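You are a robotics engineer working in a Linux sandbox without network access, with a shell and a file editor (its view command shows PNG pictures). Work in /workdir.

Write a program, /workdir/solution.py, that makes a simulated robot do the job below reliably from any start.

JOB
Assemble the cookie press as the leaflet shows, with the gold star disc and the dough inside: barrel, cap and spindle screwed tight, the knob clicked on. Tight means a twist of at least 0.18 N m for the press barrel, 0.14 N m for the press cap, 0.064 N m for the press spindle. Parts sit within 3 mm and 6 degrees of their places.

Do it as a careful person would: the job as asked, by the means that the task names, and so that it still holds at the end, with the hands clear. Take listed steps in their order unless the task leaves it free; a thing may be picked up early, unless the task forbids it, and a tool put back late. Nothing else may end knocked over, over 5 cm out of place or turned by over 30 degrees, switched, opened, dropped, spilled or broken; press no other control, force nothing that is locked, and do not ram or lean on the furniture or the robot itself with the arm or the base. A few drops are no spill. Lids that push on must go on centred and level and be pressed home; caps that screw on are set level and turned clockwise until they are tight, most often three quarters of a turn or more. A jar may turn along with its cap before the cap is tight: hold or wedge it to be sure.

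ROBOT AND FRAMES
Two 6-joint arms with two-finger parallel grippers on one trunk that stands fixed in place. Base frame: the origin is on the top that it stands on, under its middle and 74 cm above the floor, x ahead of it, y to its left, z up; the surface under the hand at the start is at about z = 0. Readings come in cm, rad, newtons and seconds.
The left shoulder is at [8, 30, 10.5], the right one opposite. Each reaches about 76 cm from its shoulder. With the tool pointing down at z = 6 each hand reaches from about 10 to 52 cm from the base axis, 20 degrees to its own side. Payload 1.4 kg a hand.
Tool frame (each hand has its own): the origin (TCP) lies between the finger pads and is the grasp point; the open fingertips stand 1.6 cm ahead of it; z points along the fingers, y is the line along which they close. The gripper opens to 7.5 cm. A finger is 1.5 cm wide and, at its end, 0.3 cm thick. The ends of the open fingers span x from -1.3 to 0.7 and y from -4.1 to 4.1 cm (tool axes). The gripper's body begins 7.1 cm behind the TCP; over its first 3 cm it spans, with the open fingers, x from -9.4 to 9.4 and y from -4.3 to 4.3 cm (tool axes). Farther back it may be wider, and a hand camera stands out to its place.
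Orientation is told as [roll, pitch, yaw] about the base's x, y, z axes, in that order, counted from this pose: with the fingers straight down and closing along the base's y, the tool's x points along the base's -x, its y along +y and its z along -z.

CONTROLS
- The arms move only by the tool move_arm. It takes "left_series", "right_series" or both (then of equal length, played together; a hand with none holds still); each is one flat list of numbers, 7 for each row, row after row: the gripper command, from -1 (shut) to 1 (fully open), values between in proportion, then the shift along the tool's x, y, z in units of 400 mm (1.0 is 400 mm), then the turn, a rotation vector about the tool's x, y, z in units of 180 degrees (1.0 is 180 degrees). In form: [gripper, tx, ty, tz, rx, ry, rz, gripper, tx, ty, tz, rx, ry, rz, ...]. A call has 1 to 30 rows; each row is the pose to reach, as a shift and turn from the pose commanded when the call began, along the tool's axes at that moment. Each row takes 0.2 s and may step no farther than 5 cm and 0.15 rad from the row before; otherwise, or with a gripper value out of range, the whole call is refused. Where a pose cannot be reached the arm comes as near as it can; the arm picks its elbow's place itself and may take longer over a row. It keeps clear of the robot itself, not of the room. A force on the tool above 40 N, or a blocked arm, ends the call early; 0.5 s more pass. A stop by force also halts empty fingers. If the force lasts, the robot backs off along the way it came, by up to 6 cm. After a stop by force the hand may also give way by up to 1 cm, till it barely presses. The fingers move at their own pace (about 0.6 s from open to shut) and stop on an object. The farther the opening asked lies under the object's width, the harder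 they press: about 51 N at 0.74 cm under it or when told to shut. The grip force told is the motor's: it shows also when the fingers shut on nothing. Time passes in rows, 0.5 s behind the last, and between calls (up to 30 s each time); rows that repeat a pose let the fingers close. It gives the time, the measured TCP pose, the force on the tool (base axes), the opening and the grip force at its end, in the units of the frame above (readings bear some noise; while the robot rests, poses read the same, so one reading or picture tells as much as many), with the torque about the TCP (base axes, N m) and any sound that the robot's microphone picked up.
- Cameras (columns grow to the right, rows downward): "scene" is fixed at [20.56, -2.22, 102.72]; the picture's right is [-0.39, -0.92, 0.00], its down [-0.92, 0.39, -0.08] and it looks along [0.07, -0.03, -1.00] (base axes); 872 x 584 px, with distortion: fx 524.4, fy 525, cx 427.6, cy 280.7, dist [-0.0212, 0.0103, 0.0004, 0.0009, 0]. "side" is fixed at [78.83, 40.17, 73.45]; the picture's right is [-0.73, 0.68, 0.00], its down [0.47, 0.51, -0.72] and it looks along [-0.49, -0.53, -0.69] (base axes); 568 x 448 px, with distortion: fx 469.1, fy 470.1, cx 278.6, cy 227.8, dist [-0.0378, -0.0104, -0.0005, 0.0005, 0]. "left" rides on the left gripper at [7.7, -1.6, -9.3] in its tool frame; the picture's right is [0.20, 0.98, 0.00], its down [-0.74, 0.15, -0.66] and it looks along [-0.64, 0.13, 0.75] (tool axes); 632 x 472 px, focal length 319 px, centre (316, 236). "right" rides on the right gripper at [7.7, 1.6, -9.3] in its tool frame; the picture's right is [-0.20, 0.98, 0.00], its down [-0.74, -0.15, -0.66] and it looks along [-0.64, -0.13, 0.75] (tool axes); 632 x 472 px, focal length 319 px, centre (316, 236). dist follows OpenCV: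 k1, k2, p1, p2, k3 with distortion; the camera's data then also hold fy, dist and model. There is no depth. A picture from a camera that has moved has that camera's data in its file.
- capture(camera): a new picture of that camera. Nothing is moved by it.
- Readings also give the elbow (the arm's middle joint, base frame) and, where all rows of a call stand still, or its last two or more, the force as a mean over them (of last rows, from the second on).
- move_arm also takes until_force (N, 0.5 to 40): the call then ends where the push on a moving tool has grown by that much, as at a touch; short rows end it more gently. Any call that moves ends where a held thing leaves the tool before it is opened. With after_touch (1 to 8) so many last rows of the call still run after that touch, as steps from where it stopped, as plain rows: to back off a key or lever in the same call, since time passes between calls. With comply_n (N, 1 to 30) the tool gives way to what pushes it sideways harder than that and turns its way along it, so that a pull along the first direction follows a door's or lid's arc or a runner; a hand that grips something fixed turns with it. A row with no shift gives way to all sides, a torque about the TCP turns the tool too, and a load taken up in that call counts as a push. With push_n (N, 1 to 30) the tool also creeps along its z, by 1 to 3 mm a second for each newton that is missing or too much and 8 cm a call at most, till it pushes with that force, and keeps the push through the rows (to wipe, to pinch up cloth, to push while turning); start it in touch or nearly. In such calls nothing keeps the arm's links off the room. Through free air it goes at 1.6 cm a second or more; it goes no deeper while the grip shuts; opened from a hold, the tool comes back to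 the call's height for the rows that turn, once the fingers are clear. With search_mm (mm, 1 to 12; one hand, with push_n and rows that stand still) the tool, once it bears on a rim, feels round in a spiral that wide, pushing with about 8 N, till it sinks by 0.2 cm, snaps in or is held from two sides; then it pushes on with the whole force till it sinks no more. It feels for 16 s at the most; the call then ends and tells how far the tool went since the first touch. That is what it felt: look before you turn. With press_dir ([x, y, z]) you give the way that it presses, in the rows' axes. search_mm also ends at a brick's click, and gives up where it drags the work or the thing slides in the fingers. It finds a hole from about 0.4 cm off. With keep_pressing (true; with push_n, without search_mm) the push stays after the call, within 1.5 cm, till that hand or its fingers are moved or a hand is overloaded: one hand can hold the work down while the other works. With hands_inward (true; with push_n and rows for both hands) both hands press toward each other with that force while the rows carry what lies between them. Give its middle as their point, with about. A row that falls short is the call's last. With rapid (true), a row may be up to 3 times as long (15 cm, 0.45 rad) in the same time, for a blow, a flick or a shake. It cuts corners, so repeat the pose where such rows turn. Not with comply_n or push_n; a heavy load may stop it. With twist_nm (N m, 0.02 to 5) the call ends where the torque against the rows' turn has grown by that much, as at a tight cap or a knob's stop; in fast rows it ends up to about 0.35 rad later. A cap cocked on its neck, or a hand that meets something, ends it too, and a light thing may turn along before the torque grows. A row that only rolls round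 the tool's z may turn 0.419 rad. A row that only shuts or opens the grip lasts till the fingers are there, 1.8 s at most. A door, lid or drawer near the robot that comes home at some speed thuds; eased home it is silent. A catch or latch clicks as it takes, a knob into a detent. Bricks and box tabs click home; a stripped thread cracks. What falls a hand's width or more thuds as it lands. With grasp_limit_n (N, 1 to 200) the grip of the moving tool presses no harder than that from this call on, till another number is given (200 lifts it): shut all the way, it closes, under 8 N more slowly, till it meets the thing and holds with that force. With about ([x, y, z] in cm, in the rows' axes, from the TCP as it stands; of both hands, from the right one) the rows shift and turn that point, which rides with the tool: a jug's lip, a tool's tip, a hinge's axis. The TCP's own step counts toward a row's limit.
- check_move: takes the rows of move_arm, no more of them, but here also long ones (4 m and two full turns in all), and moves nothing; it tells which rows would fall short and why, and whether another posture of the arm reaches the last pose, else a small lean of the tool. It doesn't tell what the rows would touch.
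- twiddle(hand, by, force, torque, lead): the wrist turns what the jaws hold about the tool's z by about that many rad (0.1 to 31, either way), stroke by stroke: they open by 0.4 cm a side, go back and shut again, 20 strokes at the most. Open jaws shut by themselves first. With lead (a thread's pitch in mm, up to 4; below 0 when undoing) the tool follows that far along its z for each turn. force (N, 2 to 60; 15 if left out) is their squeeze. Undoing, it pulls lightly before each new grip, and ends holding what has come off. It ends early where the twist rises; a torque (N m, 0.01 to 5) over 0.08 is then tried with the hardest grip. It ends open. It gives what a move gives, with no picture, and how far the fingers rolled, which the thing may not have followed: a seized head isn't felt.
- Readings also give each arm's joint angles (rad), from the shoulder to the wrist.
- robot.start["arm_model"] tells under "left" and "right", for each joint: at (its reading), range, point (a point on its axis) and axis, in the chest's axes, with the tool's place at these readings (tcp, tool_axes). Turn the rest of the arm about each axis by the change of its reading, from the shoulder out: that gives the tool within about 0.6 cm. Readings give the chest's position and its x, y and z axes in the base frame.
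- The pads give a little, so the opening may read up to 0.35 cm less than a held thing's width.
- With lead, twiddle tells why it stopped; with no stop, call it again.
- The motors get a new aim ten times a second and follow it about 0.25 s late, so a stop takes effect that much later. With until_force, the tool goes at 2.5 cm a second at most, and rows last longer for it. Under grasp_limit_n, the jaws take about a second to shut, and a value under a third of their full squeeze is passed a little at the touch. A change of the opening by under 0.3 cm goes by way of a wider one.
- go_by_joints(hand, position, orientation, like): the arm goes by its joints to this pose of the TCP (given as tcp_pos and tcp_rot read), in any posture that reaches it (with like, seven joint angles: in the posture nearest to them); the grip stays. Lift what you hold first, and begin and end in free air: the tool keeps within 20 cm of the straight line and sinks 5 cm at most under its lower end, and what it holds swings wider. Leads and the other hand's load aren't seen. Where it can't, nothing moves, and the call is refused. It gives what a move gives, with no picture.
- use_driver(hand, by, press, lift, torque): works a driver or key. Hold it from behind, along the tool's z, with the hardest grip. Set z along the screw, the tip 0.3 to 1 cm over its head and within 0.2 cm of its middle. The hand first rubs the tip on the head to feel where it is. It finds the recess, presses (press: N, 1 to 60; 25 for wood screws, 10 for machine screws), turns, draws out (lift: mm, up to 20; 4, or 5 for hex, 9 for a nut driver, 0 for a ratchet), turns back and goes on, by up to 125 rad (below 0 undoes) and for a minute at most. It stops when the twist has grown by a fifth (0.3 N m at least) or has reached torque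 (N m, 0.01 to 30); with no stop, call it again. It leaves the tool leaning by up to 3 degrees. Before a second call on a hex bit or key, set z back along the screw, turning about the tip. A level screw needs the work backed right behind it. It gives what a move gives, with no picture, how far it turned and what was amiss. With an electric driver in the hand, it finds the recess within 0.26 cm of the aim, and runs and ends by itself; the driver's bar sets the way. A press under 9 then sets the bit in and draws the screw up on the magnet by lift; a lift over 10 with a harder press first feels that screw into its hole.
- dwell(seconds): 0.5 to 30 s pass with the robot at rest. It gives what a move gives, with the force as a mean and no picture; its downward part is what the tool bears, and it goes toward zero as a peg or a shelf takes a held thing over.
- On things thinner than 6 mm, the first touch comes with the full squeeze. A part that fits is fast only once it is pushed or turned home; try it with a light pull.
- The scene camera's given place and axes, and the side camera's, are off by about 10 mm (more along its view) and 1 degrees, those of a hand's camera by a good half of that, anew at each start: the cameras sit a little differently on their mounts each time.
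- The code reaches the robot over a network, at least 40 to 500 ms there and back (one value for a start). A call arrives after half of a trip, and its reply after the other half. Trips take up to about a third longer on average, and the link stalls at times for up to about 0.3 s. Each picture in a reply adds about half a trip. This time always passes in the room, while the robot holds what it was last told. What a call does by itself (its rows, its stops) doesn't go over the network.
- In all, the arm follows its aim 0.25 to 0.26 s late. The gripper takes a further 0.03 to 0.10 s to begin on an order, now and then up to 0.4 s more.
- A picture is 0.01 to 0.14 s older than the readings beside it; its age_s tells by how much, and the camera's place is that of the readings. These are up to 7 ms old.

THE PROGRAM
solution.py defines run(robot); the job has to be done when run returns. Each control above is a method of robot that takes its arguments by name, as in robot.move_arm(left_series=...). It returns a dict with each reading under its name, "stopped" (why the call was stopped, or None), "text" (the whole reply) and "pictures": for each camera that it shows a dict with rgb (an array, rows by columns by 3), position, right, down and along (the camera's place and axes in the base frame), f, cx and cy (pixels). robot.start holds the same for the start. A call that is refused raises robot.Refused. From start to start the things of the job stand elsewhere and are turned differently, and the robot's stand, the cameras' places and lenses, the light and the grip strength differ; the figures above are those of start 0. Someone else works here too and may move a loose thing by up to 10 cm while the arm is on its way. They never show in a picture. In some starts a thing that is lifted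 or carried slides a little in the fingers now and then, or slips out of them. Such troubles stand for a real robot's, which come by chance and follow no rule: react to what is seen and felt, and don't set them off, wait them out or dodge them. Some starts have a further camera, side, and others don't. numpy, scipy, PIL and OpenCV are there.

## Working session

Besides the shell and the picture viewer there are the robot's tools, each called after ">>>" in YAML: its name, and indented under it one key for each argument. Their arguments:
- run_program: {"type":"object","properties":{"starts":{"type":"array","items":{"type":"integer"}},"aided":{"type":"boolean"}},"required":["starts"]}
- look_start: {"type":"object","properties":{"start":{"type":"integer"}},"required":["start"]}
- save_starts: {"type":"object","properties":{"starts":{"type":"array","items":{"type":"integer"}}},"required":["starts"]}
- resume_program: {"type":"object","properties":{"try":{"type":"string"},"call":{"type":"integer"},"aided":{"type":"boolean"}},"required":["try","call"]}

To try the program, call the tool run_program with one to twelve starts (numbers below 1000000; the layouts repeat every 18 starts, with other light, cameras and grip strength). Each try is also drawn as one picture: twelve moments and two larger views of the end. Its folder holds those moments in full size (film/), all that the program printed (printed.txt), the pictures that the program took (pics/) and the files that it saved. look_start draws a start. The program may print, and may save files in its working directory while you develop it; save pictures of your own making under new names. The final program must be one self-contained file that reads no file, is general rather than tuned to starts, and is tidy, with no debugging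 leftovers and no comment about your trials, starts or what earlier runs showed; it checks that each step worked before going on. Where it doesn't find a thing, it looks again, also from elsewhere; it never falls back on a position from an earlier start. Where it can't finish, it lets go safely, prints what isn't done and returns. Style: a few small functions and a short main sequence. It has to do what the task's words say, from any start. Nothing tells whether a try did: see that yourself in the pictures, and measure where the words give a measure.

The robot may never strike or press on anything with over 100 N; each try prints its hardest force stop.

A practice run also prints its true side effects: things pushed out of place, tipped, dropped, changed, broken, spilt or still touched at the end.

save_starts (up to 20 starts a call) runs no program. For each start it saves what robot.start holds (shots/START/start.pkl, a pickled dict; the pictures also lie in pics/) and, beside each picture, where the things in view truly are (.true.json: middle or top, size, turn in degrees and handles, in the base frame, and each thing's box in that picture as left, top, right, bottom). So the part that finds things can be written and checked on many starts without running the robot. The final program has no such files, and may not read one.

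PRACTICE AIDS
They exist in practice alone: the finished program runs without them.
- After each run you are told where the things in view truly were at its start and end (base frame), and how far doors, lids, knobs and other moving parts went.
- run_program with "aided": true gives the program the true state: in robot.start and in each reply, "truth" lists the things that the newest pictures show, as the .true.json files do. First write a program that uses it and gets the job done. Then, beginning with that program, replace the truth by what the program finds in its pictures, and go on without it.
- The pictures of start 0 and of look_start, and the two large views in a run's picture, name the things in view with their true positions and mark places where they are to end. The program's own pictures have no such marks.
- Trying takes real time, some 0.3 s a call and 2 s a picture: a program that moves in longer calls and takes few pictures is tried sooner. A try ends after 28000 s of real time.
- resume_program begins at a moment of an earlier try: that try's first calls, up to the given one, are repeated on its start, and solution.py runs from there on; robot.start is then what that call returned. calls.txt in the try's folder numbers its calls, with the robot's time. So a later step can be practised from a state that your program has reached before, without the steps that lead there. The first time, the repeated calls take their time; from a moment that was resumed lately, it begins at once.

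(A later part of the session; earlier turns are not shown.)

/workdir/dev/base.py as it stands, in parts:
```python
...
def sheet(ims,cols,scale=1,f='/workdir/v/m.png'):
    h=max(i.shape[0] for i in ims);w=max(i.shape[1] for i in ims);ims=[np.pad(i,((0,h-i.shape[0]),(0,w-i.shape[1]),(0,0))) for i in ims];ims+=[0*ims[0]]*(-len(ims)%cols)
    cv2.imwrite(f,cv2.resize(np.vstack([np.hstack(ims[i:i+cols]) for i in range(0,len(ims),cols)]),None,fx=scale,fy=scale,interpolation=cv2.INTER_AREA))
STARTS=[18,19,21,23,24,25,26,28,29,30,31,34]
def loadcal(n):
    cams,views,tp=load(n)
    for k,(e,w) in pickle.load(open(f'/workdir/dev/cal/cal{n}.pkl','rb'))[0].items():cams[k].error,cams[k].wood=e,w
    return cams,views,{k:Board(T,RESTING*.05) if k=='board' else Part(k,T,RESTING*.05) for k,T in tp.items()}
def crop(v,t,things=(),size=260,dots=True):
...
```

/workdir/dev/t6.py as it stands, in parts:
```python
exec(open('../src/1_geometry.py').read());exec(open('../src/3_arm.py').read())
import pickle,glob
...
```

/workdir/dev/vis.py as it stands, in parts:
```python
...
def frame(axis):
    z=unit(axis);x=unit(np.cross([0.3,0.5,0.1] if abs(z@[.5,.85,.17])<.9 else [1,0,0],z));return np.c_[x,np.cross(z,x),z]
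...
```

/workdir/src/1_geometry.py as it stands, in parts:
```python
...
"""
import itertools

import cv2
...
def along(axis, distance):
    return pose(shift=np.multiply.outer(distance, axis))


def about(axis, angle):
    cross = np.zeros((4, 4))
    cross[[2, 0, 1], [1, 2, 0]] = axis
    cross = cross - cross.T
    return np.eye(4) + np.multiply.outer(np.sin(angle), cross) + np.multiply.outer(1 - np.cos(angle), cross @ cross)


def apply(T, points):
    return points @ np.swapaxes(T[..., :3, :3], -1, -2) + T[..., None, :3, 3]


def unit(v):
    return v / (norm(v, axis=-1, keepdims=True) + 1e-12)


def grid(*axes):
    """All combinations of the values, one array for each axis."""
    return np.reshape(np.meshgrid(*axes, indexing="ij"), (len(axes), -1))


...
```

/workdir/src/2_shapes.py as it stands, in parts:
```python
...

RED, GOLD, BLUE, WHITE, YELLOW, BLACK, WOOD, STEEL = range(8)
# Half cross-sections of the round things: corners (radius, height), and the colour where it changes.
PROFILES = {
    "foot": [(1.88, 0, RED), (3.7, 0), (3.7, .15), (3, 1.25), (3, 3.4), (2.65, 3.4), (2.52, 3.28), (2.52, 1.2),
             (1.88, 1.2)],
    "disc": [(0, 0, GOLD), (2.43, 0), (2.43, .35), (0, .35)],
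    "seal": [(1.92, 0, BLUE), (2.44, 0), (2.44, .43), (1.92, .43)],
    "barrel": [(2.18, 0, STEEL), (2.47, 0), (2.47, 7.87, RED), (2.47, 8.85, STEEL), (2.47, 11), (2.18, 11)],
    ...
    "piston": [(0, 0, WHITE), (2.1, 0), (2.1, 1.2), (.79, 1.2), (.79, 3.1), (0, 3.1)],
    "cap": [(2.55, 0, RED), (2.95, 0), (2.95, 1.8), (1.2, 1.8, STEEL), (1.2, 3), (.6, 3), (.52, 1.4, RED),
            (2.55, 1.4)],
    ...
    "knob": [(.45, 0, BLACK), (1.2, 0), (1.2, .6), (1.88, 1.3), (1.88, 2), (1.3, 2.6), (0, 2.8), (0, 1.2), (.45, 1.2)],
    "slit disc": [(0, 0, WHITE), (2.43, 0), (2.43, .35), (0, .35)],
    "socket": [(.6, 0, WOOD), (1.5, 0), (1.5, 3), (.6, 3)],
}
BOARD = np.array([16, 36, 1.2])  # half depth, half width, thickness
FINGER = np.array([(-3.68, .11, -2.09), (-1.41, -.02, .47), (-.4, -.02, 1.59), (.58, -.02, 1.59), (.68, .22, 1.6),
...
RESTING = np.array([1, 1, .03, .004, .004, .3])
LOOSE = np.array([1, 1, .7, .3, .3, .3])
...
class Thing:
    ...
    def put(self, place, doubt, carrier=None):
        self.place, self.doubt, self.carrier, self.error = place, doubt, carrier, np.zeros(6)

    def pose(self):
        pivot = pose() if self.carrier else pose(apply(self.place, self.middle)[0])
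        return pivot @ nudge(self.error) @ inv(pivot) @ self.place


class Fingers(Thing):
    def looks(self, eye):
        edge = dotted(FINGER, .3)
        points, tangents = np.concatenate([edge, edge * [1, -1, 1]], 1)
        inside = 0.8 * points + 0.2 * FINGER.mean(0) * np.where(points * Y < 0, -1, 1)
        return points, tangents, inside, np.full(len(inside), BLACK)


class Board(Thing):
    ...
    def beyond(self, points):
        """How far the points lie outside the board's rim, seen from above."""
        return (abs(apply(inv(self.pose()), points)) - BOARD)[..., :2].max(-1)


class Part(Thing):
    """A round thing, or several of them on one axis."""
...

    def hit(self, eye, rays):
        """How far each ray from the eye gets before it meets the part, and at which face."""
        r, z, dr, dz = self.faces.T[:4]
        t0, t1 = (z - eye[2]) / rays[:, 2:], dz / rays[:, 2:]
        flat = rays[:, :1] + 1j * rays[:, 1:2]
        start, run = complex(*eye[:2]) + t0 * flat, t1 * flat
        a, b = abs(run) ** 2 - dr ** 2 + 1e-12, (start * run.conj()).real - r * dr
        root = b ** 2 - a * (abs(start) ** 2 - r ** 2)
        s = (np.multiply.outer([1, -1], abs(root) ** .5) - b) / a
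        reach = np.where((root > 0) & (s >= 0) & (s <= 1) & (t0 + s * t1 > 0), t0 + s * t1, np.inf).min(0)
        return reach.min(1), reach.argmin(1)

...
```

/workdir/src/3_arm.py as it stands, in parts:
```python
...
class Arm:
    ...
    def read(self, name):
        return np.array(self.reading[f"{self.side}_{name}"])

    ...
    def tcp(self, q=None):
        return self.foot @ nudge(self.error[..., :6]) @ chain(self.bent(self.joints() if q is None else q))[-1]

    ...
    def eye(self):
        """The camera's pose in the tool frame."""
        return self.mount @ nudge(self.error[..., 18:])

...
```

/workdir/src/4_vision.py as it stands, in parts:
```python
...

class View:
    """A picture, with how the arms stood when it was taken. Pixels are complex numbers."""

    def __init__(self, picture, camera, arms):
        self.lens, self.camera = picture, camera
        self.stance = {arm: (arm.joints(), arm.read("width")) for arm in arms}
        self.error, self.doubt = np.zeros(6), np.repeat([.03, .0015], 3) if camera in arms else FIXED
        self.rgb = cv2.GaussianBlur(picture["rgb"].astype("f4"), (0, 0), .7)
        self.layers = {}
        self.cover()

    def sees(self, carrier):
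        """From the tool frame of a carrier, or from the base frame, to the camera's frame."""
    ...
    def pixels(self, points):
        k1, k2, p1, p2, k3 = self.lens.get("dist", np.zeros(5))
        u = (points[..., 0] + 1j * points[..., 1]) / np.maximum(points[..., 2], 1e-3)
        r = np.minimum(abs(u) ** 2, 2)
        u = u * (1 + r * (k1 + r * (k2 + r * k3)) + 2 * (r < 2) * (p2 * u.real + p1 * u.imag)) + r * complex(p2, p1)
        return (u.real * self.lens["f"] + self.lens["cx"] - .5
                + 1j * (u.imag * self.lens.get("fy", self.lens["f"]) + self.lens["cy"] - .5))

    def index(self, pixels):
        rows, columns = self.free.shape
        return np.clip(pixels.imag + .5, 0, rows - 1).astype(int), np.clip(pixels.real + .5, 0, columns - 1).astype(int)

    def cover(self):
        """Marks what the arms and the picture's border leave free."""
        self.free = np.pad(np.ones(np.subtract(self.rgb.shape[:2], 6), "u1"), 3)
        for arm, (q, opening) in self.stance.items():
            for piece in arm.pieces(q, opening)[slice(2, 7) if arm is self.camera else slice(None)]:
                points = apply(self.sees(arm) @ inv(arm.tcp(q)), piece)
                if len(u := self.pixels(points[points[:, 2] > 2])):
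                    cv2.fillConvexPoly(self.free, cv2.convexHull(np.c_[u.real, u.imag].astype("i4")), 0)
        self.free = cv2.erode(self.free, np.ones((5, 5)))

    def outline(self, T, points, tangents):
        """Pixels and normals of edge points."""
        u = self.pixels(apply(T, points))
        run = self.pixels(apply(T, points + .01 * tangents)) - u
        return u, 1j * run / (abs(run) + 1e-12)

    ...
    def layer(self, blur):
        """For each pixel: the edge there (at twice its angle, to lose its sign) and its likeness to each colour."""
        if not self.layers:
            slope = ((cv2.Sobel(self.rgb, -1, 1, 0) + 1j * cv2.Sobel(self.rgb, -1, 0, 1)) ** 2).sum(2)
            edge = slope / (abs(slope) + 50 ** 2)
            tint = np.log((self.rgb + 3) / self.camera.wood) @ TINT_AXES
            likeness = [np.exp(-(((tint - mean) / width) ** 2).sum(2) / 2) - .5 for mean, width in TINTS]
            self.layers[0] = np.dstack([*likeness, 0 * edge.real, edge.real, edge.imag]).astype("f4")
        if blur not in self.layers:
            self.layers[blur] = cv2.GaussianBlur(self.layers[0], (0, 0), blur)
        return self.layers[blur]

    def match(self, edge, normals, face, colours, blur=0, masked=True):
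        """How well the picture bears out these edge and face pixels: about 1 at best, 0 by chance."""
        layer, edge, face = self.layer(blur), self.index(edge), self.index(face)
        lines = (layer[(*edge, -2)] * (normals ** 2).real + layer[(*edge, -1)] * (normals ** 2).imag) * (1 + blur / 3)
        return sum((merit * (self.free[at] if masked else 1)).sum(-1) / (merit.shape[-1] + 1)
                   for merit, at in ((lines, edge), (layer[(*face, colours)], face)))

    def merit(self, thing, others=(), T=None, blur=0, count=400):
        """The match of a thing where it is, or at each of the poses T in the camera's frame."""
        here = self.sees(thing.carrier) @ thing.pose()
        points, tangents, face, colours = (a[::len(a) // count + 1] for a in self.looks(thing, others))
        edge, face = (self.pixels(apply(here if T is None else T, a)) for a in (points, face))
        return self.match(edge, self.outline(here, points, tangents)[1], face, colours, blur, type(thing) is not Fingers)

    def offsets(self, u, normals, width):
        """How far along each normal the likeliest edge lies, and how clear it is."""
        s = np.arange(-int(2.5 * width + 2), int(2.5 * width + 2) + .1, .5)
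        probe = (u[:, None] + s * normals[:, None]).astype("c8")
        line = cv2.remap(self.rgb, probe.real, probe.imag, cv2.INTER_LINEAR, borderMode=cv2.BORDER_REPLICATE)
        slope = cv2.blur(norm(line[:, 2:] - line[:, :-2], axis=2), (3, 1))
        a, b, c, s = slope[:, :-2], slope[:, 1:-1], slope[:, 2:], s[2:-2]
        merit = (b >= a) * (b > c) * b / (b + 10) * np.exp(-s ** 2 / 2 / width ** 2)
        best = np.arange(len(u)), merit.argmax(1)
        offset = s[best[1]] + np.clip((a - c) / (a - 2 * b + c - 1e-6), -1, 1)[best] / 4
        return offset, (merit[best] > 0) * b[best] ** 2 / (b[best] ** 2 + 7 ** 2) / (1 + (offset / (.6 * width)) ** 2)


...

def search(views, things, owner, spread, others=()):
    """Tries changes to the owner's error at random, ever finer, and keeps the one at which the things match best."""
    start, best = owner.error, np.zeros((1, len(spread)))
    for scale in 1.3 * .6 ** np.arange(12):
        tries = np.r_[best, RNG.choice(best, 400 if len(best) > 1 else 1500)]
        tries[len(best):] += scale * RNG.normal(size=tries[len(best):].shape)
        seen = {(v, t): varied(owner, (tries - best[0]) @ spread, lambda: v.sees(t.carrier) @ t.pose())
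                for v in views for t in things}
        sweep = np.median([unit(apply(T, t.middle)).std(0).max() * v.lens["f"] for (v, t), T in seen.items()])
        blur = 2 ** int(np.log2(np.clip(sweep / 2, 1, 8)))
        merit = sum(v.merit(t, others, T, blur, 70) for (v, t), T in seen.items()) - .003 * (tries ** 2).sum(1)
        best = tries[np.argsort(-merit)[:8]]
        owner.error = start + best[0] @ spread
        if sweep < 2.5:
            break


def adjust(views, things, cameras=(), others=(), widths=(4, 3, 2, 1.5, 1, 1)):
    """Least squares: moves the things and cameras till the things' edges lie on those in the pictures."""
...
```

View /workdir/v/m.png

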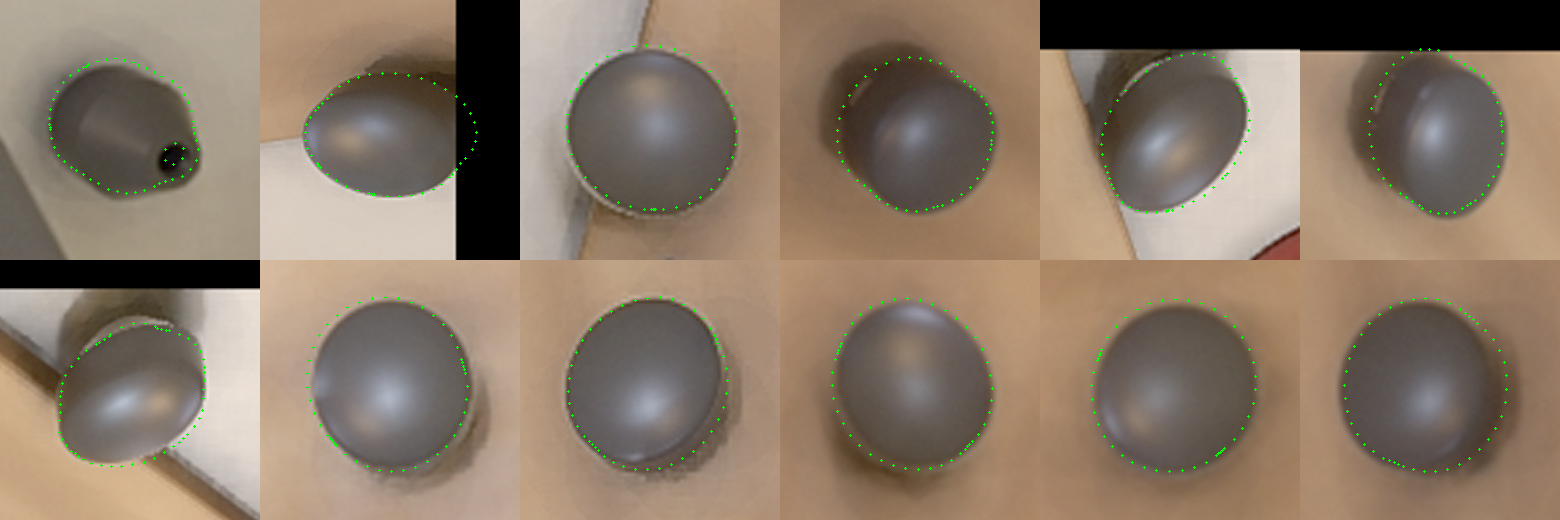

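```bash
cd /workdir && python3 - <<'E'
s=open('src/2_shapes.py').read()
a=s.index('    "cap": [');b=s.index('    "slit disc"')
s=s[:a]+'''    "cap": [(2.55, 0, RED), (2.95, 0), (2.95, 1.8), (1.2, 1.8), (1.2, 3, STEEL), (.56, 3), (.52, 1.4, RED), (2.55, 1.4)],
    "spindle": [(0, 0, STEEL), (.5, 0), (.5, 5.6), (1.18, 5.6), (1.18, 7.4), (.35, 7.4), (.35, 8.5), (0, 8.5)],
    "knob": [(.4, 0, BLACK), (.85, 0), (.95, .5), (1.87, 1.65), (1.87, 2.15), (1.35, 2.6), (.6, 2.8), (0, 2.8),
             (0, 1.2), (.4, 1.2)],
'''+s[b:]
s=s.replace('''BOARD = np''','''# The tilts, in degrees, at which a thing can rest when it isn't upright.
TILTS = {"foot": [180], "barrel": [90, 180], "dough": [90], "piston": [125], "cap": [146, 180], "spindle": [83],
         "knob": [58, 180]}
BOARD = np''')
s=s.replace('''    def hit(self''','''    def lowest(self, T):
        """The height of its lowest point."""
        return T[2, 3] + (self.faces[:, :2] @ [-norm(T[:2, 2]), T[2, 2]]).min()

    def gap(self, points):
        """How far the points are from it, with its hollows taken as filled."""
        p = apply(inv(self.pose()), points)
        r = np.hypot(p[..., 0], p[..., 1])
        gaps = [np.maximum([r - r0 - max(dr, 0), abs(p[..., 2] - z - dz / 2) - dz / 2], -9)
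                for r0, z, dr, dz in self.faces[:, :4] if dz > 0]
        return np.min([norm(np.maximum(g, 0), axis=0) + np.minimum(g.max(0), 0) for g in gaps], 0)

    def hit(self''')
s=s.replace('''

class Fingers''','''
    def centre(self):
        return apply(self.pose(), self.middle)[0]


class Fingers''')
open('src/2_shapes.py','w').write(s)
s=open('src/1_geometry.py').read()
s=s.replace("import itertools\n","import copy\nimport itertools\n")
open('src/1_geometry.py','w').write(s)
s=open('src/4_vision.py').read()
a=s.index('TINTS = ');b=s.index('\n\nclass View')
s=s[:a]+'''TINTS = np.array([[(-.6, .7, -.2), (.55, .33, .25)], [(.4, -.1, .3), (.4, .2, .45)], [(-.42, -.5, -.65), (.4, .22, .2)],
                  [(.3, -.23, -.32), (.45, .08, .1)], [(.15, -.04, .19), (.35, .09, .12)],
                  [(-1.1, -.18, -.3), (.45, .18, .2)], [(0, 0, 0), (.3, .08, .13)], [(-.1, -.12, -.18), (.5, .14, .18)]],
                 "f4")
'''+s[b:]
s=s.replace("*likeness, 0 * edge.real, edge.real","*likeness, edge.real")
s=s.replace('''    def offsets(self''','''    def shows(self, part):
        """What share of the part is in sight."""
        ball = grid(*[[-.5, 0, .5]] * 3).T * [part.radius, part.radius, part.height] + part.middle
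        return self.free[self.index(self.pixels(apply(self.sees(part.carrier) @ part.pose(), ball)))].mean()

    def offsets(self''')
s+='''

def certainty(part, views, others=()):
    """The part's mean match in the views that show it."""
    views = [view for view in views if view.shows(part)]
    return sum(view.merit(part, others) for view in views) / max(sum(view.shows(part) for view in views), .7)


def sightings(part, view, board, perch):
    """Copies of the part at the places where it most likely rests."""
    spots = grid(np.arange(-9, 9, .5), np.arange(-9, 9, .5), [0]).T
    found = {}
    for tilt in np.radians([0, *TILTS.get(part.name, [])]):
        for x, y, heading in grid([16, 34, 52], np.arange(-36, 40, 18), np.arange(0, .1 + 6.2 * (0 < tilt < 3), .25)).T:
            guess, T = copy.copy(part), about(Z, heading) @ about(Y, tilt) @ pose(-part.middle)
            guess.put(pose([x, y, perch - part.lowest(T)]) @ T, RESTING)
            places = pose(spots + np.outer(board.beyond(spots + [x, y, 0]) < 0, BOARD * Z)) @ guess.place
            merit = view.merit(guess, T=view.sees(None) @ places, blur=2, count=60)
            guess.place = places[merit.argmax()]
            if merit.max() > found.get((x, y, tilt), [0])[0]:
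                found[x, y, tilt] = merit.max(), guess
    return [guess for _, guess in sorted(found.values(), key=lambda f: -f[0])[:3 + 2 * len(TILTS.get(part.name, []))]]


def find(parts, views, board, others=(), perch=0):
    """Puts the parts where the first view suggests and all views bear out. Gives those that it did not find."""
    ranked = []
    for part in parts:
        for guess in sightings(part, views[0], board, perch * (part.height < 1)):
            if abs(board.beyond(guess.centre())) < guess.size and not perch * (part.height < 1):
                guess.doubt = LOOSE
            search(views[:1], [guess], guess, .4 * np.diag(guess.doubt), others)
            adjust([view for view in views if view.shows(guess)], [guess], others=others, widths=(3, 2, 1.5, 1))
            ranked.append((certainty(guess, views, others), part, guess))
    missing, placed = list(parts), list(others)
    for merit, part, guess in sorted(ranked, key=lambda r: -r[0]):
        if part in missing and merit > .45 and all(other.gap(guess.centre()) > .3 for other in placed):
            part.put(guess.pose(), guess.doubt)
            missing.remove(part)
            placed.append(part)
    find.ranked = ranked  # DEV
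    return missing
'''
open('src/4_vision.py','w').write(s)
E
cd dev && cat > t10.py <<'E'
from base import *
from multiprocessing import Pool
def one(n):
    cams,views,th=loadcal(n);v=views[0];t0=time.time()
    parts={k:Part(k) for k in PROFILES};miss=find(list(parts.values()),[v],th['board'],perch=1.4);o=f'{n} {time.time()-t0:.0f}s {[p.name for p in miss]}'
    for k,p in parts.items():
        ref=th.get(k,p)
        def good(g):return norm(g.centre()-ref.centre())<1.2 and (lambda d:abs(d) if k=='dough' else d)(g.pose()[:3,2]@ref.pose()[:3,2])>.9
        r=[(m,good(g)) for m,q,g in find.ranked if q is p]
        o+=f" {k[:4]}{'' if good(p) else '!!'} {max([m for m,g in r if g],default=0):.2f}/{max([m for m,g in r if not g],default=0):.2f}"
    print(o,flush=True)
with Pool(2) as p:p.map(one,STARTS,1)
E
timeout 570 python3 t10.py
```

```text
18 33s [] foot!! 0.94/0.98 disc 1.01/0.92 seal 1.20/0.39 barr!! 0.58/0.74 doug 0.92/0.40 pist 1.21/1.19 cap 0.98/0.65 spin 0.75/0.54 knob 0.97/0.75 slit 0.80/0.97 sock 0.69/0.65
19 34s [] foot!! 0.99/1.02 disc 0.89/0.85 seal 1.19/0.21 barr!! 0.49/0.57 doug 1.14/0.28 pist!! 0.90/0.96 cap 1.13/0.86 spin!! 0.00/0.58 knob 1.03/0.93 slit 0.92/0.70 sock 0.55/0.62
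21 34s [] foot!! 1.06/1.13 disc 0.91/0.66 seal 1.19/0.31 barr!! 0.00/0.85 doug 0.98/0.64 pist 1.27/0.95 cap 1.04/0.81 spin 0.72/0.69 knob 1.05/0.91 slit 1.18/0.94 sock 0.58/0.69
23 35s [] foot 0.88/0.81 disc 1.12/0.64 seal 1.18/0.30 barr!! 0.00/0.64 doug 0.96/0.19 pist!! 1.03/1.04 cap 1.09/0.81 spin 0.87/0.46 knob!! 0.93/1.15 slit 0.74/0.83 sock 0.56/0.54
24 37s [] foot 0.94/0.91 disc 0.84/0.52 seal 1.19/0.22 barr!! 0.47/0.66 doug 0.78/0.75 pist!! 0.82/0.84 cap 0.67/0.62 spin 0.77/0.64 knob!! 1.09/1.10 slit 1.20/0.53 sock 0.61/0.60
25 36s [] foot 0.90/0.83 disc 0.86/0.70 seal 1.19/0.25 barr!! 0.41/0.50 doug 0.76/0.38 pist 1.25/1.13 cap 1.16/0.78 spin 0.78/0.54 knob 1.01/0.85 slit 0.92/0.87 sock 0.67/0.67
28 34s [] foot 0.88/0.85 disc 0.83/0.65 seal 1.18/0.39 barr!! 0.48/0.56 doug 0.99/0.48 pist!! 0.00/0.75 cap 1.16/0.85 spin 0.84/0.74 knob 1.08/0.97 slit 1.22/0.56 sock 0.59/0.75
26 36s [] foot!! 1.01/1.05 disc 0.99/0.90 seal 1.27/0.41 barr!! 0.00/0.94 doug 0.88/0.33 pist!! 0.00/1.16 cap 1.18/0.86 spin 0.95/0.57 knob 1.05/0.95 slit 1.32/0.94 sock 0.75/0.62
29 38s [] foot 0.87/0.86 disc 1.32/0.53 seal 1.20/0.21 barr 0.45/0.40 doug 0.74/0.39 pist 1.09/1.07 cap 1.09/0.82 spin!! 0.00/0.58 knob 1.02/1.02 slit 1.25/1.00 sock 0.50/0.43
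30 40s [] foot 1.00/0.94 disc 1.05/0.69 seal 1.24/0.36 barr 0.62/0.52 doug 0.92/0.33 pist!! 1.16/1.21 cap 1.03/0.79 spin!! 0.00/0.64 knob 1.16/1.02 slit!! 0.00/0.91 sock 0.75/0.60
34 43s [] foot 0.68/0.34 disc 0.92/0.64 seal 1.12/0.09 barr 0.61/0.46 doug 0.60/0.56 pist!! 0.00/0.85 cap 1.04/0.66 spin!! 0.00/0.49 knob 0.86/0.83 slit 1.13/0.86 sock 0.65/0.55
31 48s [] foot 0.91/0.85 disc 0.81/0.59 seal 1.24/0.31 barr!! 0.57/0.63 doug 1.13/0.58 pist!! 1.02/1.10 cap 1.15/0.76 spin 0.64/0.62 knob!! 1.06/1.07 slit 1.14/0.79 sock 0.62/0.64
```

```bash
cd /workdir && python3 - <<'E'
s=open('src/4_vision.py').read()
a=s.index('    def match(self');b=s.index('    def shows')
s=s[:a]+'''    def merit(self, thing, others=(), T=None, blur=0, count=400):
        """How well the picture bears out a thing where it is, or at each of the poses T in the camera's frame."""
        here, layer = self.sees(thing.carrier) @ thing.pose(), self.layer(blur)
        free = self.free | isinstance(thing, Fingers)
        looks = self.looks(thing, others)
        if min(map(len, looks)) < 3:
            return 0
        points, tangents, face, colours = (a[::len(a) // count + 1] for a in looks)
        edge, face = (self.pixels(apply(np.float32(here if T is None else T), np.float32(a))) for a in (points, face))
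        at, run = self.index(edge), self.outline(here, points, tangents)[1] ** 2
        lines = ((layer[(*at, -2)] * run.real + layer[(*at, -1)] * run.imag) * (1 + blur / 3) - .1) * free[at]
        middle = face.mean(-1, keepdims=True)
        around = middle + 1.3 * abs(face - middle).max(-1, keepdims=True) * np.exp(2.4j * np.arange(len(colours)))
        contrast = (layer[(*self.index(face), colours)] - layer[(*self.index(around), colours)]) * free[self.index(face)]
        detail = (len(looks[0]) / 5) ** .5 / len(looks[2]) ** .25 if isinstance(thing, Part) else 1
        return lines.mean(-1) * detail + np.average(contrast, -1, np.bincount(colours)[colours] ** -.6)

'''+s[b:]
s=s.replace(".sum(2) / 2) - .5 for",".sum(2) / 2) for")
open('src/4_vision.py','w').write(s)
E
cd dev && sed -i 's/    print(o,flush=True)/    print(o,flush=True);return [crop(v,p,size=200) for k,p in parts.items() if k in th and not(norm(p.centre()-th[k].centre())<1.2 and (k=="dough" or p.pose()[:3,2]@th[k].pose()[:3,2]>.9))]/; s/p.map(one,STARTS,1)/sheet(sum(p.map(one,STARTS,1),[]),8)/' t10.py && timeout 570 python3 t10.py
```

```text
18 45s ['socket'] foot 2.00/1.76 disc 1.36/1.20 seal 2.38/1.52 barr!! 1.11/1.62 doug 1.37/0.88 pist 1.99/1.74 cap 1.52/1.32 spin 1.14/0.90 knob 1.32/1.17 slit 1.37/1.49 sock 0.00/1.27
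19 48s ['socket'] foot 1.90/1.72 disc 1.21/1.10 seal 2.39/1.18 barr!! 0.94/1.37 doug 1.76/0.80 pist 1.63/1.52 cap 1.66/1.52 spin!! 0.00/0.90 knob 1.41/1.38 slit 1.46/1.23 sock 0.00/1.23
21 49s ['piston'] foot!! 1.99/2.00 disc 1.14/0.84 seal 2.41/1.34 barr!! 0.00/1.46 doug 1.23/1.04 pist!! 0.00/0.94 cap 1.55/1.47 spin 1.08/0.80 knob 1.42/1.34 slit 1.73/0.95 sock 0.56/1.36
23 49s [] foot 1.82/1.52 disc 1.42/0.83 seal 2.38/1.29 barr!! 0.00/1.09 doug 1.43/0.61 pist 1.77/1.57 cap 1.63/1.26 spin 1.19/0.53 knob!! 1.47/1.51 slit 1.29/1.32 sock 0.57/1.10
24 56s ['socket'] foot 1.98/1.67 disc 1.01/0.89 seal 2.40/1.21 barr!! 0.99/1.40 doug 1.25/1.00 pist 1.55/1.44 cap!! 0.00/1.42 spin 0.88/0.80 knob!! 1.43/1.43 slit 1.69/1.11 sock 0.00/1.23
25 53s [] foot 1.90/1.53 disc 1.16/0.88 seal 2.37/1.25 barr!! 0.89/1.48 doug 1.14/0.81 pist 2.05/1.74 cap 1.77/1.51 spin!! 0.94/1.52 knob 1.38/1.31 slit 1.47/1.35 sock 0.75/1.18
26 43s ['socket'] foot 2.02/1.83 disc 1.32/1.11 seal 2.50/1.58 barr!! 0.00/1.72 doug 1.51/1.13 pist!! 0.00/1.44 cap 1.72/1.47 spin 1.41/1.02 knob 1.42/1.35 slit 1.88/1.02 sock 0.00/1.24
28 46s [] foot 1.96/1.57 disc!! 1.09/0.89 seal 2.39/1.51 barr!! 0.98/1.62 doug 1.37/0.98 pist!! 0.00/1.42 cap 1.76/1.54 spin!! 0.00/0.91 knob 1.45/1.40 slit 1.76/1.04 sock 0.65/1.44
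29 44s ['slit disc', 'socket'] foot 1.88/1.62 disc 1.60/0.85 seal 2.39/1.19 barr!! 0.96/1.94 doug 0.99/0.67 pist 1.17/1.56 cap 1.66/1.43 spin!! 0.00/0.74 knob!! 1.34/1.37 slit!! 1.83/1.02 sock 0.00/0.67
30 45s ['socket'] foot 1.88/1.61 disc 1.39/0.93 seal 2.45/1.36 barr!! 1.07/1.50 doug 1.61/0.71 pist 1.92/1.84 cap 1.57/1.43 spin!! 0.00/0.62 knob 1.55/1.43 slit!! 0.00/1.43 sock 0.00/1.14
31 40s [] foot 1.88/1.58 disc 1.09/0.83 seal 2.45/1.38 barr 1.08/1.01 doug 1.61/0.89 pist 1.74/1.68 cap 1.76/1.38 spin!! 0.68/0.87 knob!! 1.39/1.42 slit 1.64/1.30 sock 0.73/1.27
34 38s [] foot 1.39/0.97 disc 1.22/0.81 seal 2.31/0.93 barr 0.98/0.72 doug 0.94/0.91 pist!! 0.00/1.36 cap 1.63/1.24 spin!! 0.00/0.64 knob 1.13/1.07 slit 1.73/1.04 sock 0.60/0.67
```

View /workdir/v/m.png

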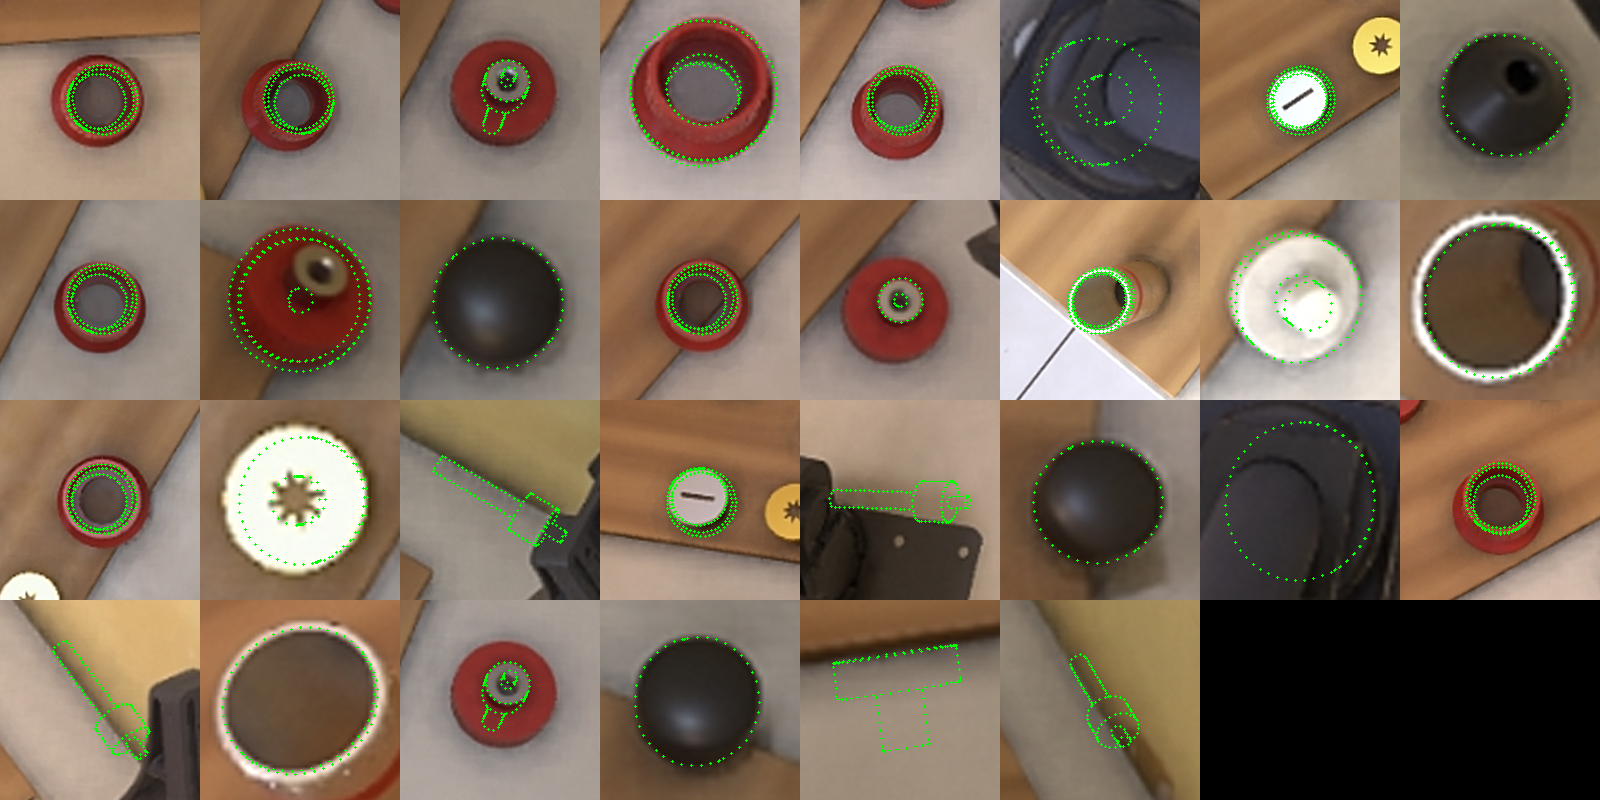

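```bash
cd /workdir && python3 - <<'E'
s=open('src/4_vision.py').read()
s=s.replace('k1, k2, p1, p2, k3 = self.lens.get("dist", np.zeros(5))','k1, k2, p1, p2, k3 = map(float, self.lens.get("dist", np.zeros(5)))')
s=s.replace('''                points = apply(self.sees(arm) @ inv(arm.tcp(q)), piece)
                if len(u := self.pixels(points[points[:, 2] > 2])):
                    cv2.fillConvexPoly(self.free, cv2.convexHull(np.c_[u.real, u.imag].astype("i4")), 0)
        self.free = cv2.erode(self.free, np.ones((5, 5)))
''','''                self.hide(apply(self.sees(arm) @ inv(arm.tcp(q)), piece))

    def hide(self, points):
        """Takes a convex thing, given in the camera's frame, out of what is free."""
        if len(u := self.pixels(points[points[:, 2] > 2])):
            rim = cv2.convexHull(np.c_[u.real, u.imag].astype("i4"))
            self.free = cv2.polylines(cv2.fillConvexPoly(self.free.copy(), rim, 0), [rim], True, 0, 4)
''')
s=s.replace('''        detail = (len(looks[0]) / 5) ** .5 / len(looks[2]) ** .25 if isinstance(thing, Part) else 1
        return lines.mean(-1) * detail +''','''        return lines.mean(-1) +''')
a=s.index('def sightings');
s=s[:a]+'''def sightings(part, view, board, perch, tilts):
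    """Copies of the part at the places where it most likely rests."""
    busy = cv2.blur(norm(view.layer(1)[..., -2:], axis=2) ** 2 * view.free, (41, 41)) * view.free
    found = {}
    for x, y in grid([20, 37, 54], np.arange(-33, 40, 17)).T:
        spots = grid(x + np.arange(-8.5, 8.5, .4), y + np.arange(-8.5, 8.5, .4), [perch]).T
        spots[:, 2] += BOARD[2] * (board.beyond(spots) < 0)
        spots = pose(spots[busy[view.index(view.pixels(apply(view.sees(None), spots + part.middle)))] > .006])
        for tilt in np.radians(tilts if len(spots) else []):
            for T in about(Z, np.arange(0, .1 + 6.1 * (0 < tilt < 3), .25)) @ about(Y, tilt) @ pose(-part.middle):
                guess, T = copy.copy(part), along(Z, -part.lowest(T)) @ T
                guess.put(pose([x, y, 0]) @ T, RESTING)
                merit = view.merit(guess, T=view.sees(None) @ spots @ T, blur=2, count=60)
                guess.place = spots[np.argmax(merit)] @ T
                if np.max(merit) > found.get((x, y, tilt), [0])[0]:
                    found[x, y, tilt] = np.max(merit), guess
    return [guess for _, guess in sorted(found.values(), key=lambda f: -f[0])[:3 * len(tilts)]]


def find(part, views, board, others, perch=0, tilts=None):
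    """The best guess at a part that the first view suggests and all views bear out, and how certain it is."""
    first = copy.copy(views[0])
    for other in others:
        first.hide(apply(first.sees(other.carrier) @ other.pose(), first.looks(other)[0]))
    ranked = [(0, part)]
    for guess in sightings(part, first, board, perch, tilts or [0, *TILTS.get(part.name, [])]):
        if abs(board.beyond(guess.centre())) < guess.size and not perch:
            guess.doubt = LOOSE
        near = sorted(views[1:], key=lambda v: norm(apply(v.sees(None), guess.centre())) / (v.shows(guess) + .01))
        search([first, *near[:2]], [guess], guess, np.diag(guess.doubt * [.4, .4, .7, .7, .7, .4]), others, 150)
        adjust([first, *near[:6]], [guess], others=others, widths=(3, 2, 1))
        if all(other.gap(guess.centre()) > .5 for other in others):
            ranked.append((certainty(guess, [first, *near[:6]], others), guess))
    find.ranked = ranked  # DEV
    return max(ranked, key=lambda r: r[0])
'''
s=s.replace("def search(views, things, owner, spread, others=()):","def search(views, things, owner, spread, others=(), count=400):").replace("400 if len(best) > 1 else 1500","count if len(best) > 1 else 4 * count")
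open('src/4_vision.py','w').write(s)
E
cd dev && cat > t10.py <<'E'
from base import *
from multiprocessing import Pool
ORDER=['seal','foot','cap','disc','slit disc','knob','dough','barrel','piston','spindle','socket']
TL={'barrel':[0,90,180],'dough':[0,90],'spindle':[0,83],'knob':[0,180]}
def one(n):
    cams,views,th=loadcal(n);v=views[0];t0=time.time();done=[];o=f'{n}';ims=[]
    for k in ORDER:
        m,p=find(Part(k),views,th['board'],done,1.4*(Part(k).height<1),TL.get(k,[0]));done.append(p)
        ref=th.get(k,p)
        def good(g):return norm(g.centre()-ref.centre())<.7 and (lambda d:abs(d) if k=='dough' else d)(g.pose()[:3,2]@ref.pose()[:3,2])>.96
        r=[(m,good(g)) for m,g in find.ranked]
        o+=f" {k[:4]}{'' if good(p) else '!!'} {max([m for m,g in r if g],default=0):.2f}/{max([m for m,g in r if not g],default=0):.2f}"
        if not good(p):ims+=[crop(v,p,size=200),crop(v,ref,size=200,dots=False)]
    print(o,p.centre()-th['board'].centre(),round(time.time()-t0),flush=True);return ims
with Pool(2) as p:sheet(sum(p.map(one,STARTS,1),[]),8)
E
timeout 570 python3 t10.py
```

```text
18 seal 1.31/0.22 foot 1.17/0.53 cap 1.16/0.03 disc 1.09/0.29 slit 1.22/0.91 knob 1.19/0.82 doug 0.82/0.28 barr 0.64/0.44 pist 1.26/0.34 spin 0.67/0.15 sock 0.55/0.48 [-14.36 -32.8    0.46] 36
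19 seal 1.35/0.38 foot 0.92/0.34 cap 1.21/0.20 disc 0.94/0.24 slit 1.08/0.99 knob 1.20/0.75 doug 1.09/0.36 barr 0.68/0.44 pist 1.31/0.25 spin!! 0.00/0.39 sock 0.44/0.35 [-15.06 -33.24   0.58] 42
21 seal 1.40/0.25 foot 1.42/0.13 cap 0.97/0.12 disc 0.98/0.31 slit 1.23/0.34 knob 1.28/0.82 doug 0.92/0.44 barr 0.84/0.17 pist 0.63/0.29 spin 0.72/0.38 sock 0.46/0.38 [-14.39  18.61   1.58] 45
23 seal 1.32/0.37 foot 1.15/0.45 cap 1.20/0.15 disc 1.10/0.53 slit 1.13/0.95 knob 1.30/1.15 doug 1.24/0.51 barr!! 0.00/0.16 pist 1.14/0.09 spin 0.61/0.31 sock 0.40/0.38 [-14.52 -34.02   0.53] 47
24 seal 1.34/0.28 foot 1.32/0.54 cap!! 0.00/0.95 disc 0.88/0.34 slit 0.91/0.82 knob 1.23/0.90 doug 0.74/0.25 barr 0.54/0.38 pist 1.22/0.26 spin!! 0.55/0.56 sock 0.36/0.32 [-14.6   11.1    2.06] 39
25 seal 1.40/0.44 foot 1.14/0.00 cap 1.17/0.11 disc 1.06/0.14 slit 1.14/1.07 knob 1.25/0.79 doug 0.88/0.34 barr 0.70/0.47 pist 1.45/0.26 spin 0.64/0.38 sock 0.51/0.42 [-14.65 -33.98   0.79] 40
26 seal 1.43/0.50 foot!! 0.00/1.18 cap 0.53/0.06 disc 1.01/0.55 slit 1.09/0.79 knob 1.22/0.82 doug 1.02/0.63 barr 0.86/0.55 pist!! 0.00/1.21 spin 1.01/0.42 sock 0.41/0.26 [-14.56 -33.68   1.02] 41
28 seal 1.32/0.51 foot 1.21/0.38 cap 1.05/0.08 disc 1.02/0.14 slit 1.14/0.35 knob 1.15/0.73 doug 0.86/0.32 barr 0.72/0.44 pist!! 0.00/0.69 spin 0.57/0.39 sock 0.51/0.13 [-14.6   33.75   0.99] 36
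29 seal 1.30/0.31 foot 1.22/0.45 cap 1.09/0.21 disc 1.03/0.34 slit 1.21/0.49 knob 1.21/0.79 doug 0.87/0.22 barr 0.72/0.48 pist 0.74/0.37 spin!! 0.00/0.34 sock 0.58/0.38 [-14.71  18.75   1.47] 37
30 seal 1.31/0.42 foot 1.24/0.48 cap 1.19/0.00 disc 1.12/0.39 slit 1.14/1.02 knob 1.31/0.94 doug 1.24/0.41 barr 0.76/0.48 pist 1.44/0.33 spin!! 0.00/0.24 sock 0.38/0.32 [-14.67 -14.89   2.47] 40
31 seal 1.37/0.38 foot 1.20/0.68 cap 1.32/0.17 disc 0.83/0.37 slit 1.12/0.78 knob 1.02/0.76 doug 1.29/0.36 barr 0.57/0.46 pist 1.33/0.37 spin 0.59/0.42 sock 0.40/0.37 [-14.6  -33.9    0.93] 39
34 seal 1.45/0.12 foot 1.08/0.66 cap 1.10/0.23 disc 0.91/0.12 slit 1.26/0.65 knob 1.13/0.84 doug 0.76/0.34 barr 0.64/0.44 pist 0.81/0.39 spin!! 0.00/0.23 sock 0.58/0.34 [-14.41  18.63   0.61] 37
```

View /workdir/v/m.png

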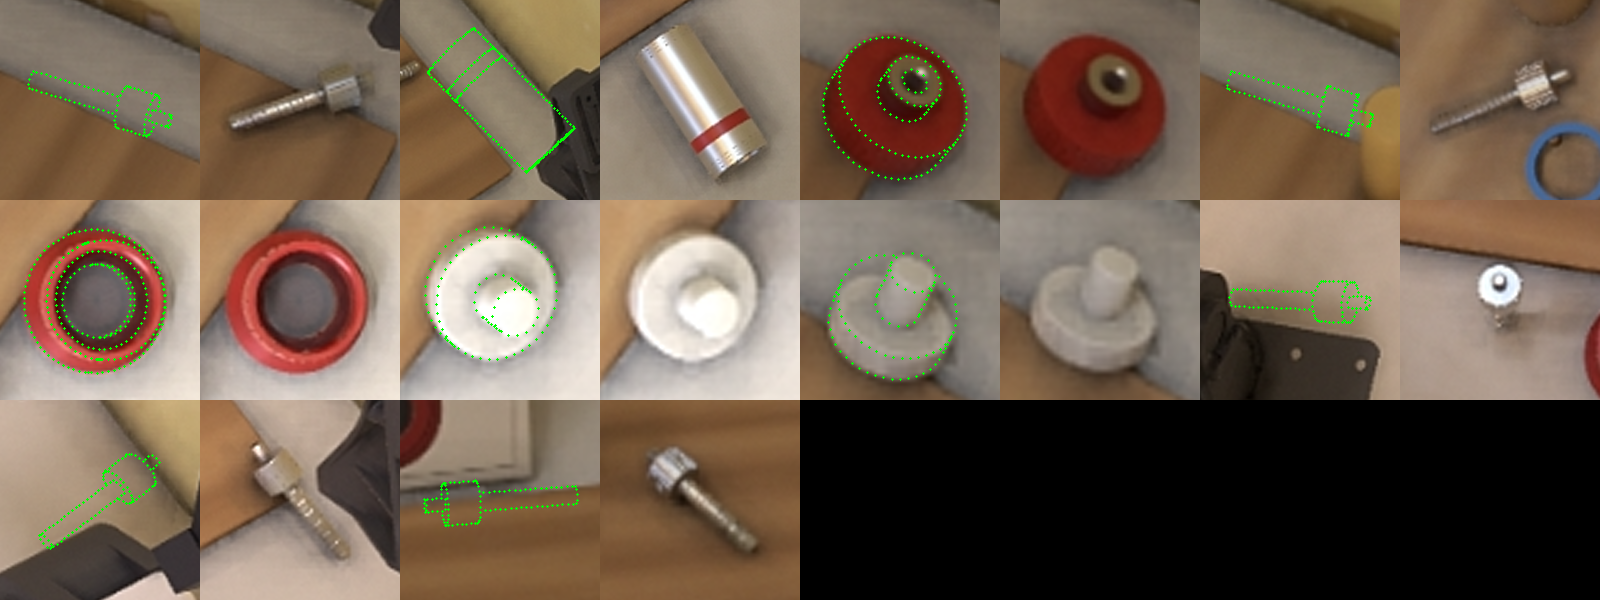

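```bash
cd /workdir && python3 - <<'E'
s=open('src/4_vision.py').read()
s=s.replace('''            self.layers[0] = np.dstack([*likeness, edge.real, edge.imag]).astype("f4")''','''            near = cv2.GaussianBlur(np.dstack([abs(edge), edge.real, edge.imag]), (0, 0), 2)
            rough = np.minimum(3 * (near[..., 0] - norm(near[..., 1:], axis=2)), 1)
            self.layers[0] = np.dstack([*likeness, rough, edge.real, edge.imag]).astype("f4")''')
s=s.replace('''    return [guess for _, guess in sorted(found.values(), key=lambda f: -f[0])[:3 * len(tilts)]]
''','''    found = sorted(found.values(), key=lambda f: -f[0])[:3 * len(tilts)]
    return [guess for merit, guess in found if merit > .6 * found[0][0]]


def leanings(part, board):
    """Copies of a part near the board's rim that lean down from it."""
    centre = part.centre()
    if abs(board.beyond(centre)) > part.size or part.lowest(part.pose()) > 2:
        return [part]
    rim = np.cross(Z, unit(board.beyond(centre + .01 * np.eye(3)) - board.beyond(centre)))
    guesses = [part] + [copy.copy(part) for _ in range(3)]
    for guess, lean in zip(guesses[1:], (.15, .33, .52)):
        T = pose(centre, lean * rim) @ pose(-centre) @ part.pose()
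        guess.put(along(Z, -part.lowest(T)) @ T, LOOSE / [1, 1, 2, 2, 2, 1])
    return guesses
''')
s=s.replace('''    for guess in sightings(part, first, board, perch, tilts or [0, *TILTS.get(part.name, [])]):
        if abs(board.beyond(guess.centre())) < guess.size and not perch:
            guess.doubt = LOOSE
''','''    for guess in [g for seen in sightings(part, first, board, perch, tilts) for g in leanings(seen, board)]:
''')
s=s.replace("guess.doubt * [.4, .4, .7, .7, .7, .4]","guess.doubt * .4")
open('src/4_vision.py','w').write(s)
s=open('src/2_shapes.py').read()
s=s.replace("WOOD, STEEL = range(8)","WOOD, STEEL, ROUGH = range(9)").replace('"spindle": [(0, 0, STEEL)','"spindle": [(0, 0, ROUGH)')
open('src/2_shapes.py','w').write(s)
E
cd dev && sed -i "s/,'socket'\]/]/; s/p.centre()-th\['board'\].centre(),//" t10.py && timeout 570 python3 t10.py; cat > t8.py <<'E'
from base import *
for n in STARTS[:7]:
    cams,views,th=loadcal(n);p=Part('socket',th['board'].pose()@pose([-4,-20,1.2]),RESTING)
    search(views,[p],p,np.diag(p.doubt));adjust(views,[p]);print(n,apply(inv(th['board'].pose()),p.centre()),certainty(p,views),[apply(inv(th['board'].pose()),th[k].centre()) for k in('disc','seal','slit disc')],th['barrel'].centre())
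E
python3 t8.py
```

```text
18 seal 1.30/0.22 foot 1.17/0.53 cap 1.16/0.00 disc 1.09/0.30 slit 1.22/0.91 knob 1.19/0.82 doug 0.82/0.00 barr 0.64/0.44 pist 1.27/0.00 spin 0.92/0.49 30
19 seal 1.35/0.00 foot 0.94/0.65 cap 1.22/0.19 disc 0.95/0.28 slit 1.08/0.99 knob 1.20/0.80 doug 1.09/0.83 barr 0.67/0.44 pist 1.31/0.00 spin 0.90/0.72 44
21 seal 1.40/0.00 foot 1.40/0.00 cap 0.97/0.64 disc 0.97/0.31 slit 1.19/0.00 knob 1.29/0.83 doug 0.91/0.44 barr 0.83/0.19 pist 0.64/0.00 spin 0.95/0.61 53
23 seal 1.32/0.00 foot 1.15/0.47 cap 1.20/0.00 disc 1.10/0.00 slit 1.13/0.95 knob 1.30/1.15 doug 1.24/0.00 barr!! 0.00/0.17 pist 1.14/0.00 spin 0.94/0.36 47
25 seal 1.40/0.00 foot 1.14/0.00 cap 1.16/0.00 disc 1.04/0.15 slit 1.13/1.07 knob 1.25/0.68 doug 0.88/0.00 barr 0.70/0.46 pist 1.46/0.00 spin 1.03/0.43 44
24 seal 1.34/0.00 foot 1.32/0.00 cap!! 0.67/0.95 disc 0.89/0.34 slit 0.91/0.82 knob 1.23/1.20 doug 0.75/0.19 barr 0.54/0.39 pist 1.20/0.00 spin 0.96/0.43 53
26 seal 1.43/0.50 foot!! 0.98/1.19 cap 0.51/0.00 disc 0.99/0.54 slit 1.08/0.04 knob 1.21/0.82 doug 1.03/0.00 barr 0.85/0.54 pist!! 0.00/1.21 spin 1.24/0.54 43
28 seal 1.32/0.51 foot 1.21/0.39 cap 1.04/0.00 disc 1.02/0.15 slit 1.14/0.03 knob 1.14/0.74 doug 0.86/0.00 barr 0.72/0.45 pist!! 0.00/0.72 spin 1.13/0.50 48
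29 seal 1.30/0.23 foot 1.21/0.81 cap 1.09/0.00 disc 1.03/0.00 slit 1.22/0.50 knob 1.17/0.90 doug 0.87/0.34 barr 0.71/0.48 pist 0.71/0.00 spin 1.03/0.70 43
30 seal 1.32/0.00 foot 1.24/0.47 cap 1.19/0.00 disc 1.13/0.41 slit 1.13/1.02 knob 1.30/0.93 doug 1.24/0.50 barr 0.76/0.48 pist 1.45/0.00 spin 1.05/0.81 40
34 seal 1.45/0.00 foot 1.08/0.56 cap 1.10/0.93 disc 0.91/0.12 slit 1.25/0.00 knob!! 1.14/1.15 doug 0.76/0.34 barr 0.65/0.44 pist!! 0.00/0.61 spin 1.14/0.55 44
31 seal 1.38/0.00 foot 1.20/0.68 cap 1.32/0.00 disc 0.84/0.35 slit 1.11/0.78 knob 1.02/0.95 doug 1.29/0.00 barr 0.58/0.46 pist 1.32/0.00 spin 0.82/0.56 54
18 [[  0.   -15.49   2.71]] 0.11412072353974476 [array([[-12.5,  15. ,   2.8]]), array([[-4.5, 13.5,  2.8]]), array([[-12.5,  23. ,   2.8]])] [46.6  6.   6.7]
19 [[ -5.86 -22.56   2.71]] 0.1562835433865573 [array([[-12.46,  14.98,   2.8 ]]), array([[-4.44, 13.52,  2.8 ]]), array([[-12.5 ,  22.99,   2.8 ]])] [43.9 18.   6.7]
21 [[ -5.37 -23.63   2.69]] 0.13382406893222584 [array([[-12.5,  15. ,   2.8]]), array([[-4.5, 13.5,  2.8]]), array([[-12.5,  23. ,   2.8]])] [18.3  1.5  2.4]
23 [[ -4.34 -22.74   2.69]] -0.08267676257590827 [array([[-12.5,  15. ,   2.8]]), array([[-4.5, 13.5,  2.8]]), array([[-12.5,  23. ,   2.8]])] [19.7  0.1  2.4]
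24 [[ -0.1  -15.95   2.7 ]] 0.06205764752736556 [array([[-12.5,  15. ,   2.8]]), array([[-4.5, 13.5,  2.8]]), array([[-12.5,  23. ,   2.8]])] [44.8  2.8  6.7]
25 [[ -6.12 -22.44   2.7 ]] 0.12488452077623345 [array([[-12.5,  15. ,   2.8]]), array([[-4.5, 13.5,  2.8]]), array([[-12.5,  23. ,   2.8]])] [45.9 21.6  6.7]
26 [[ -4.04 -20.15   2.7 ]] 0.11021407232543406 [array([[-12.5,  15. ,   2.8]]), array([[-4.5, 13.5,  2.8]]), array([[-12.5,  23. ,   2.8]])] [40.3 28.8  6.7]
```

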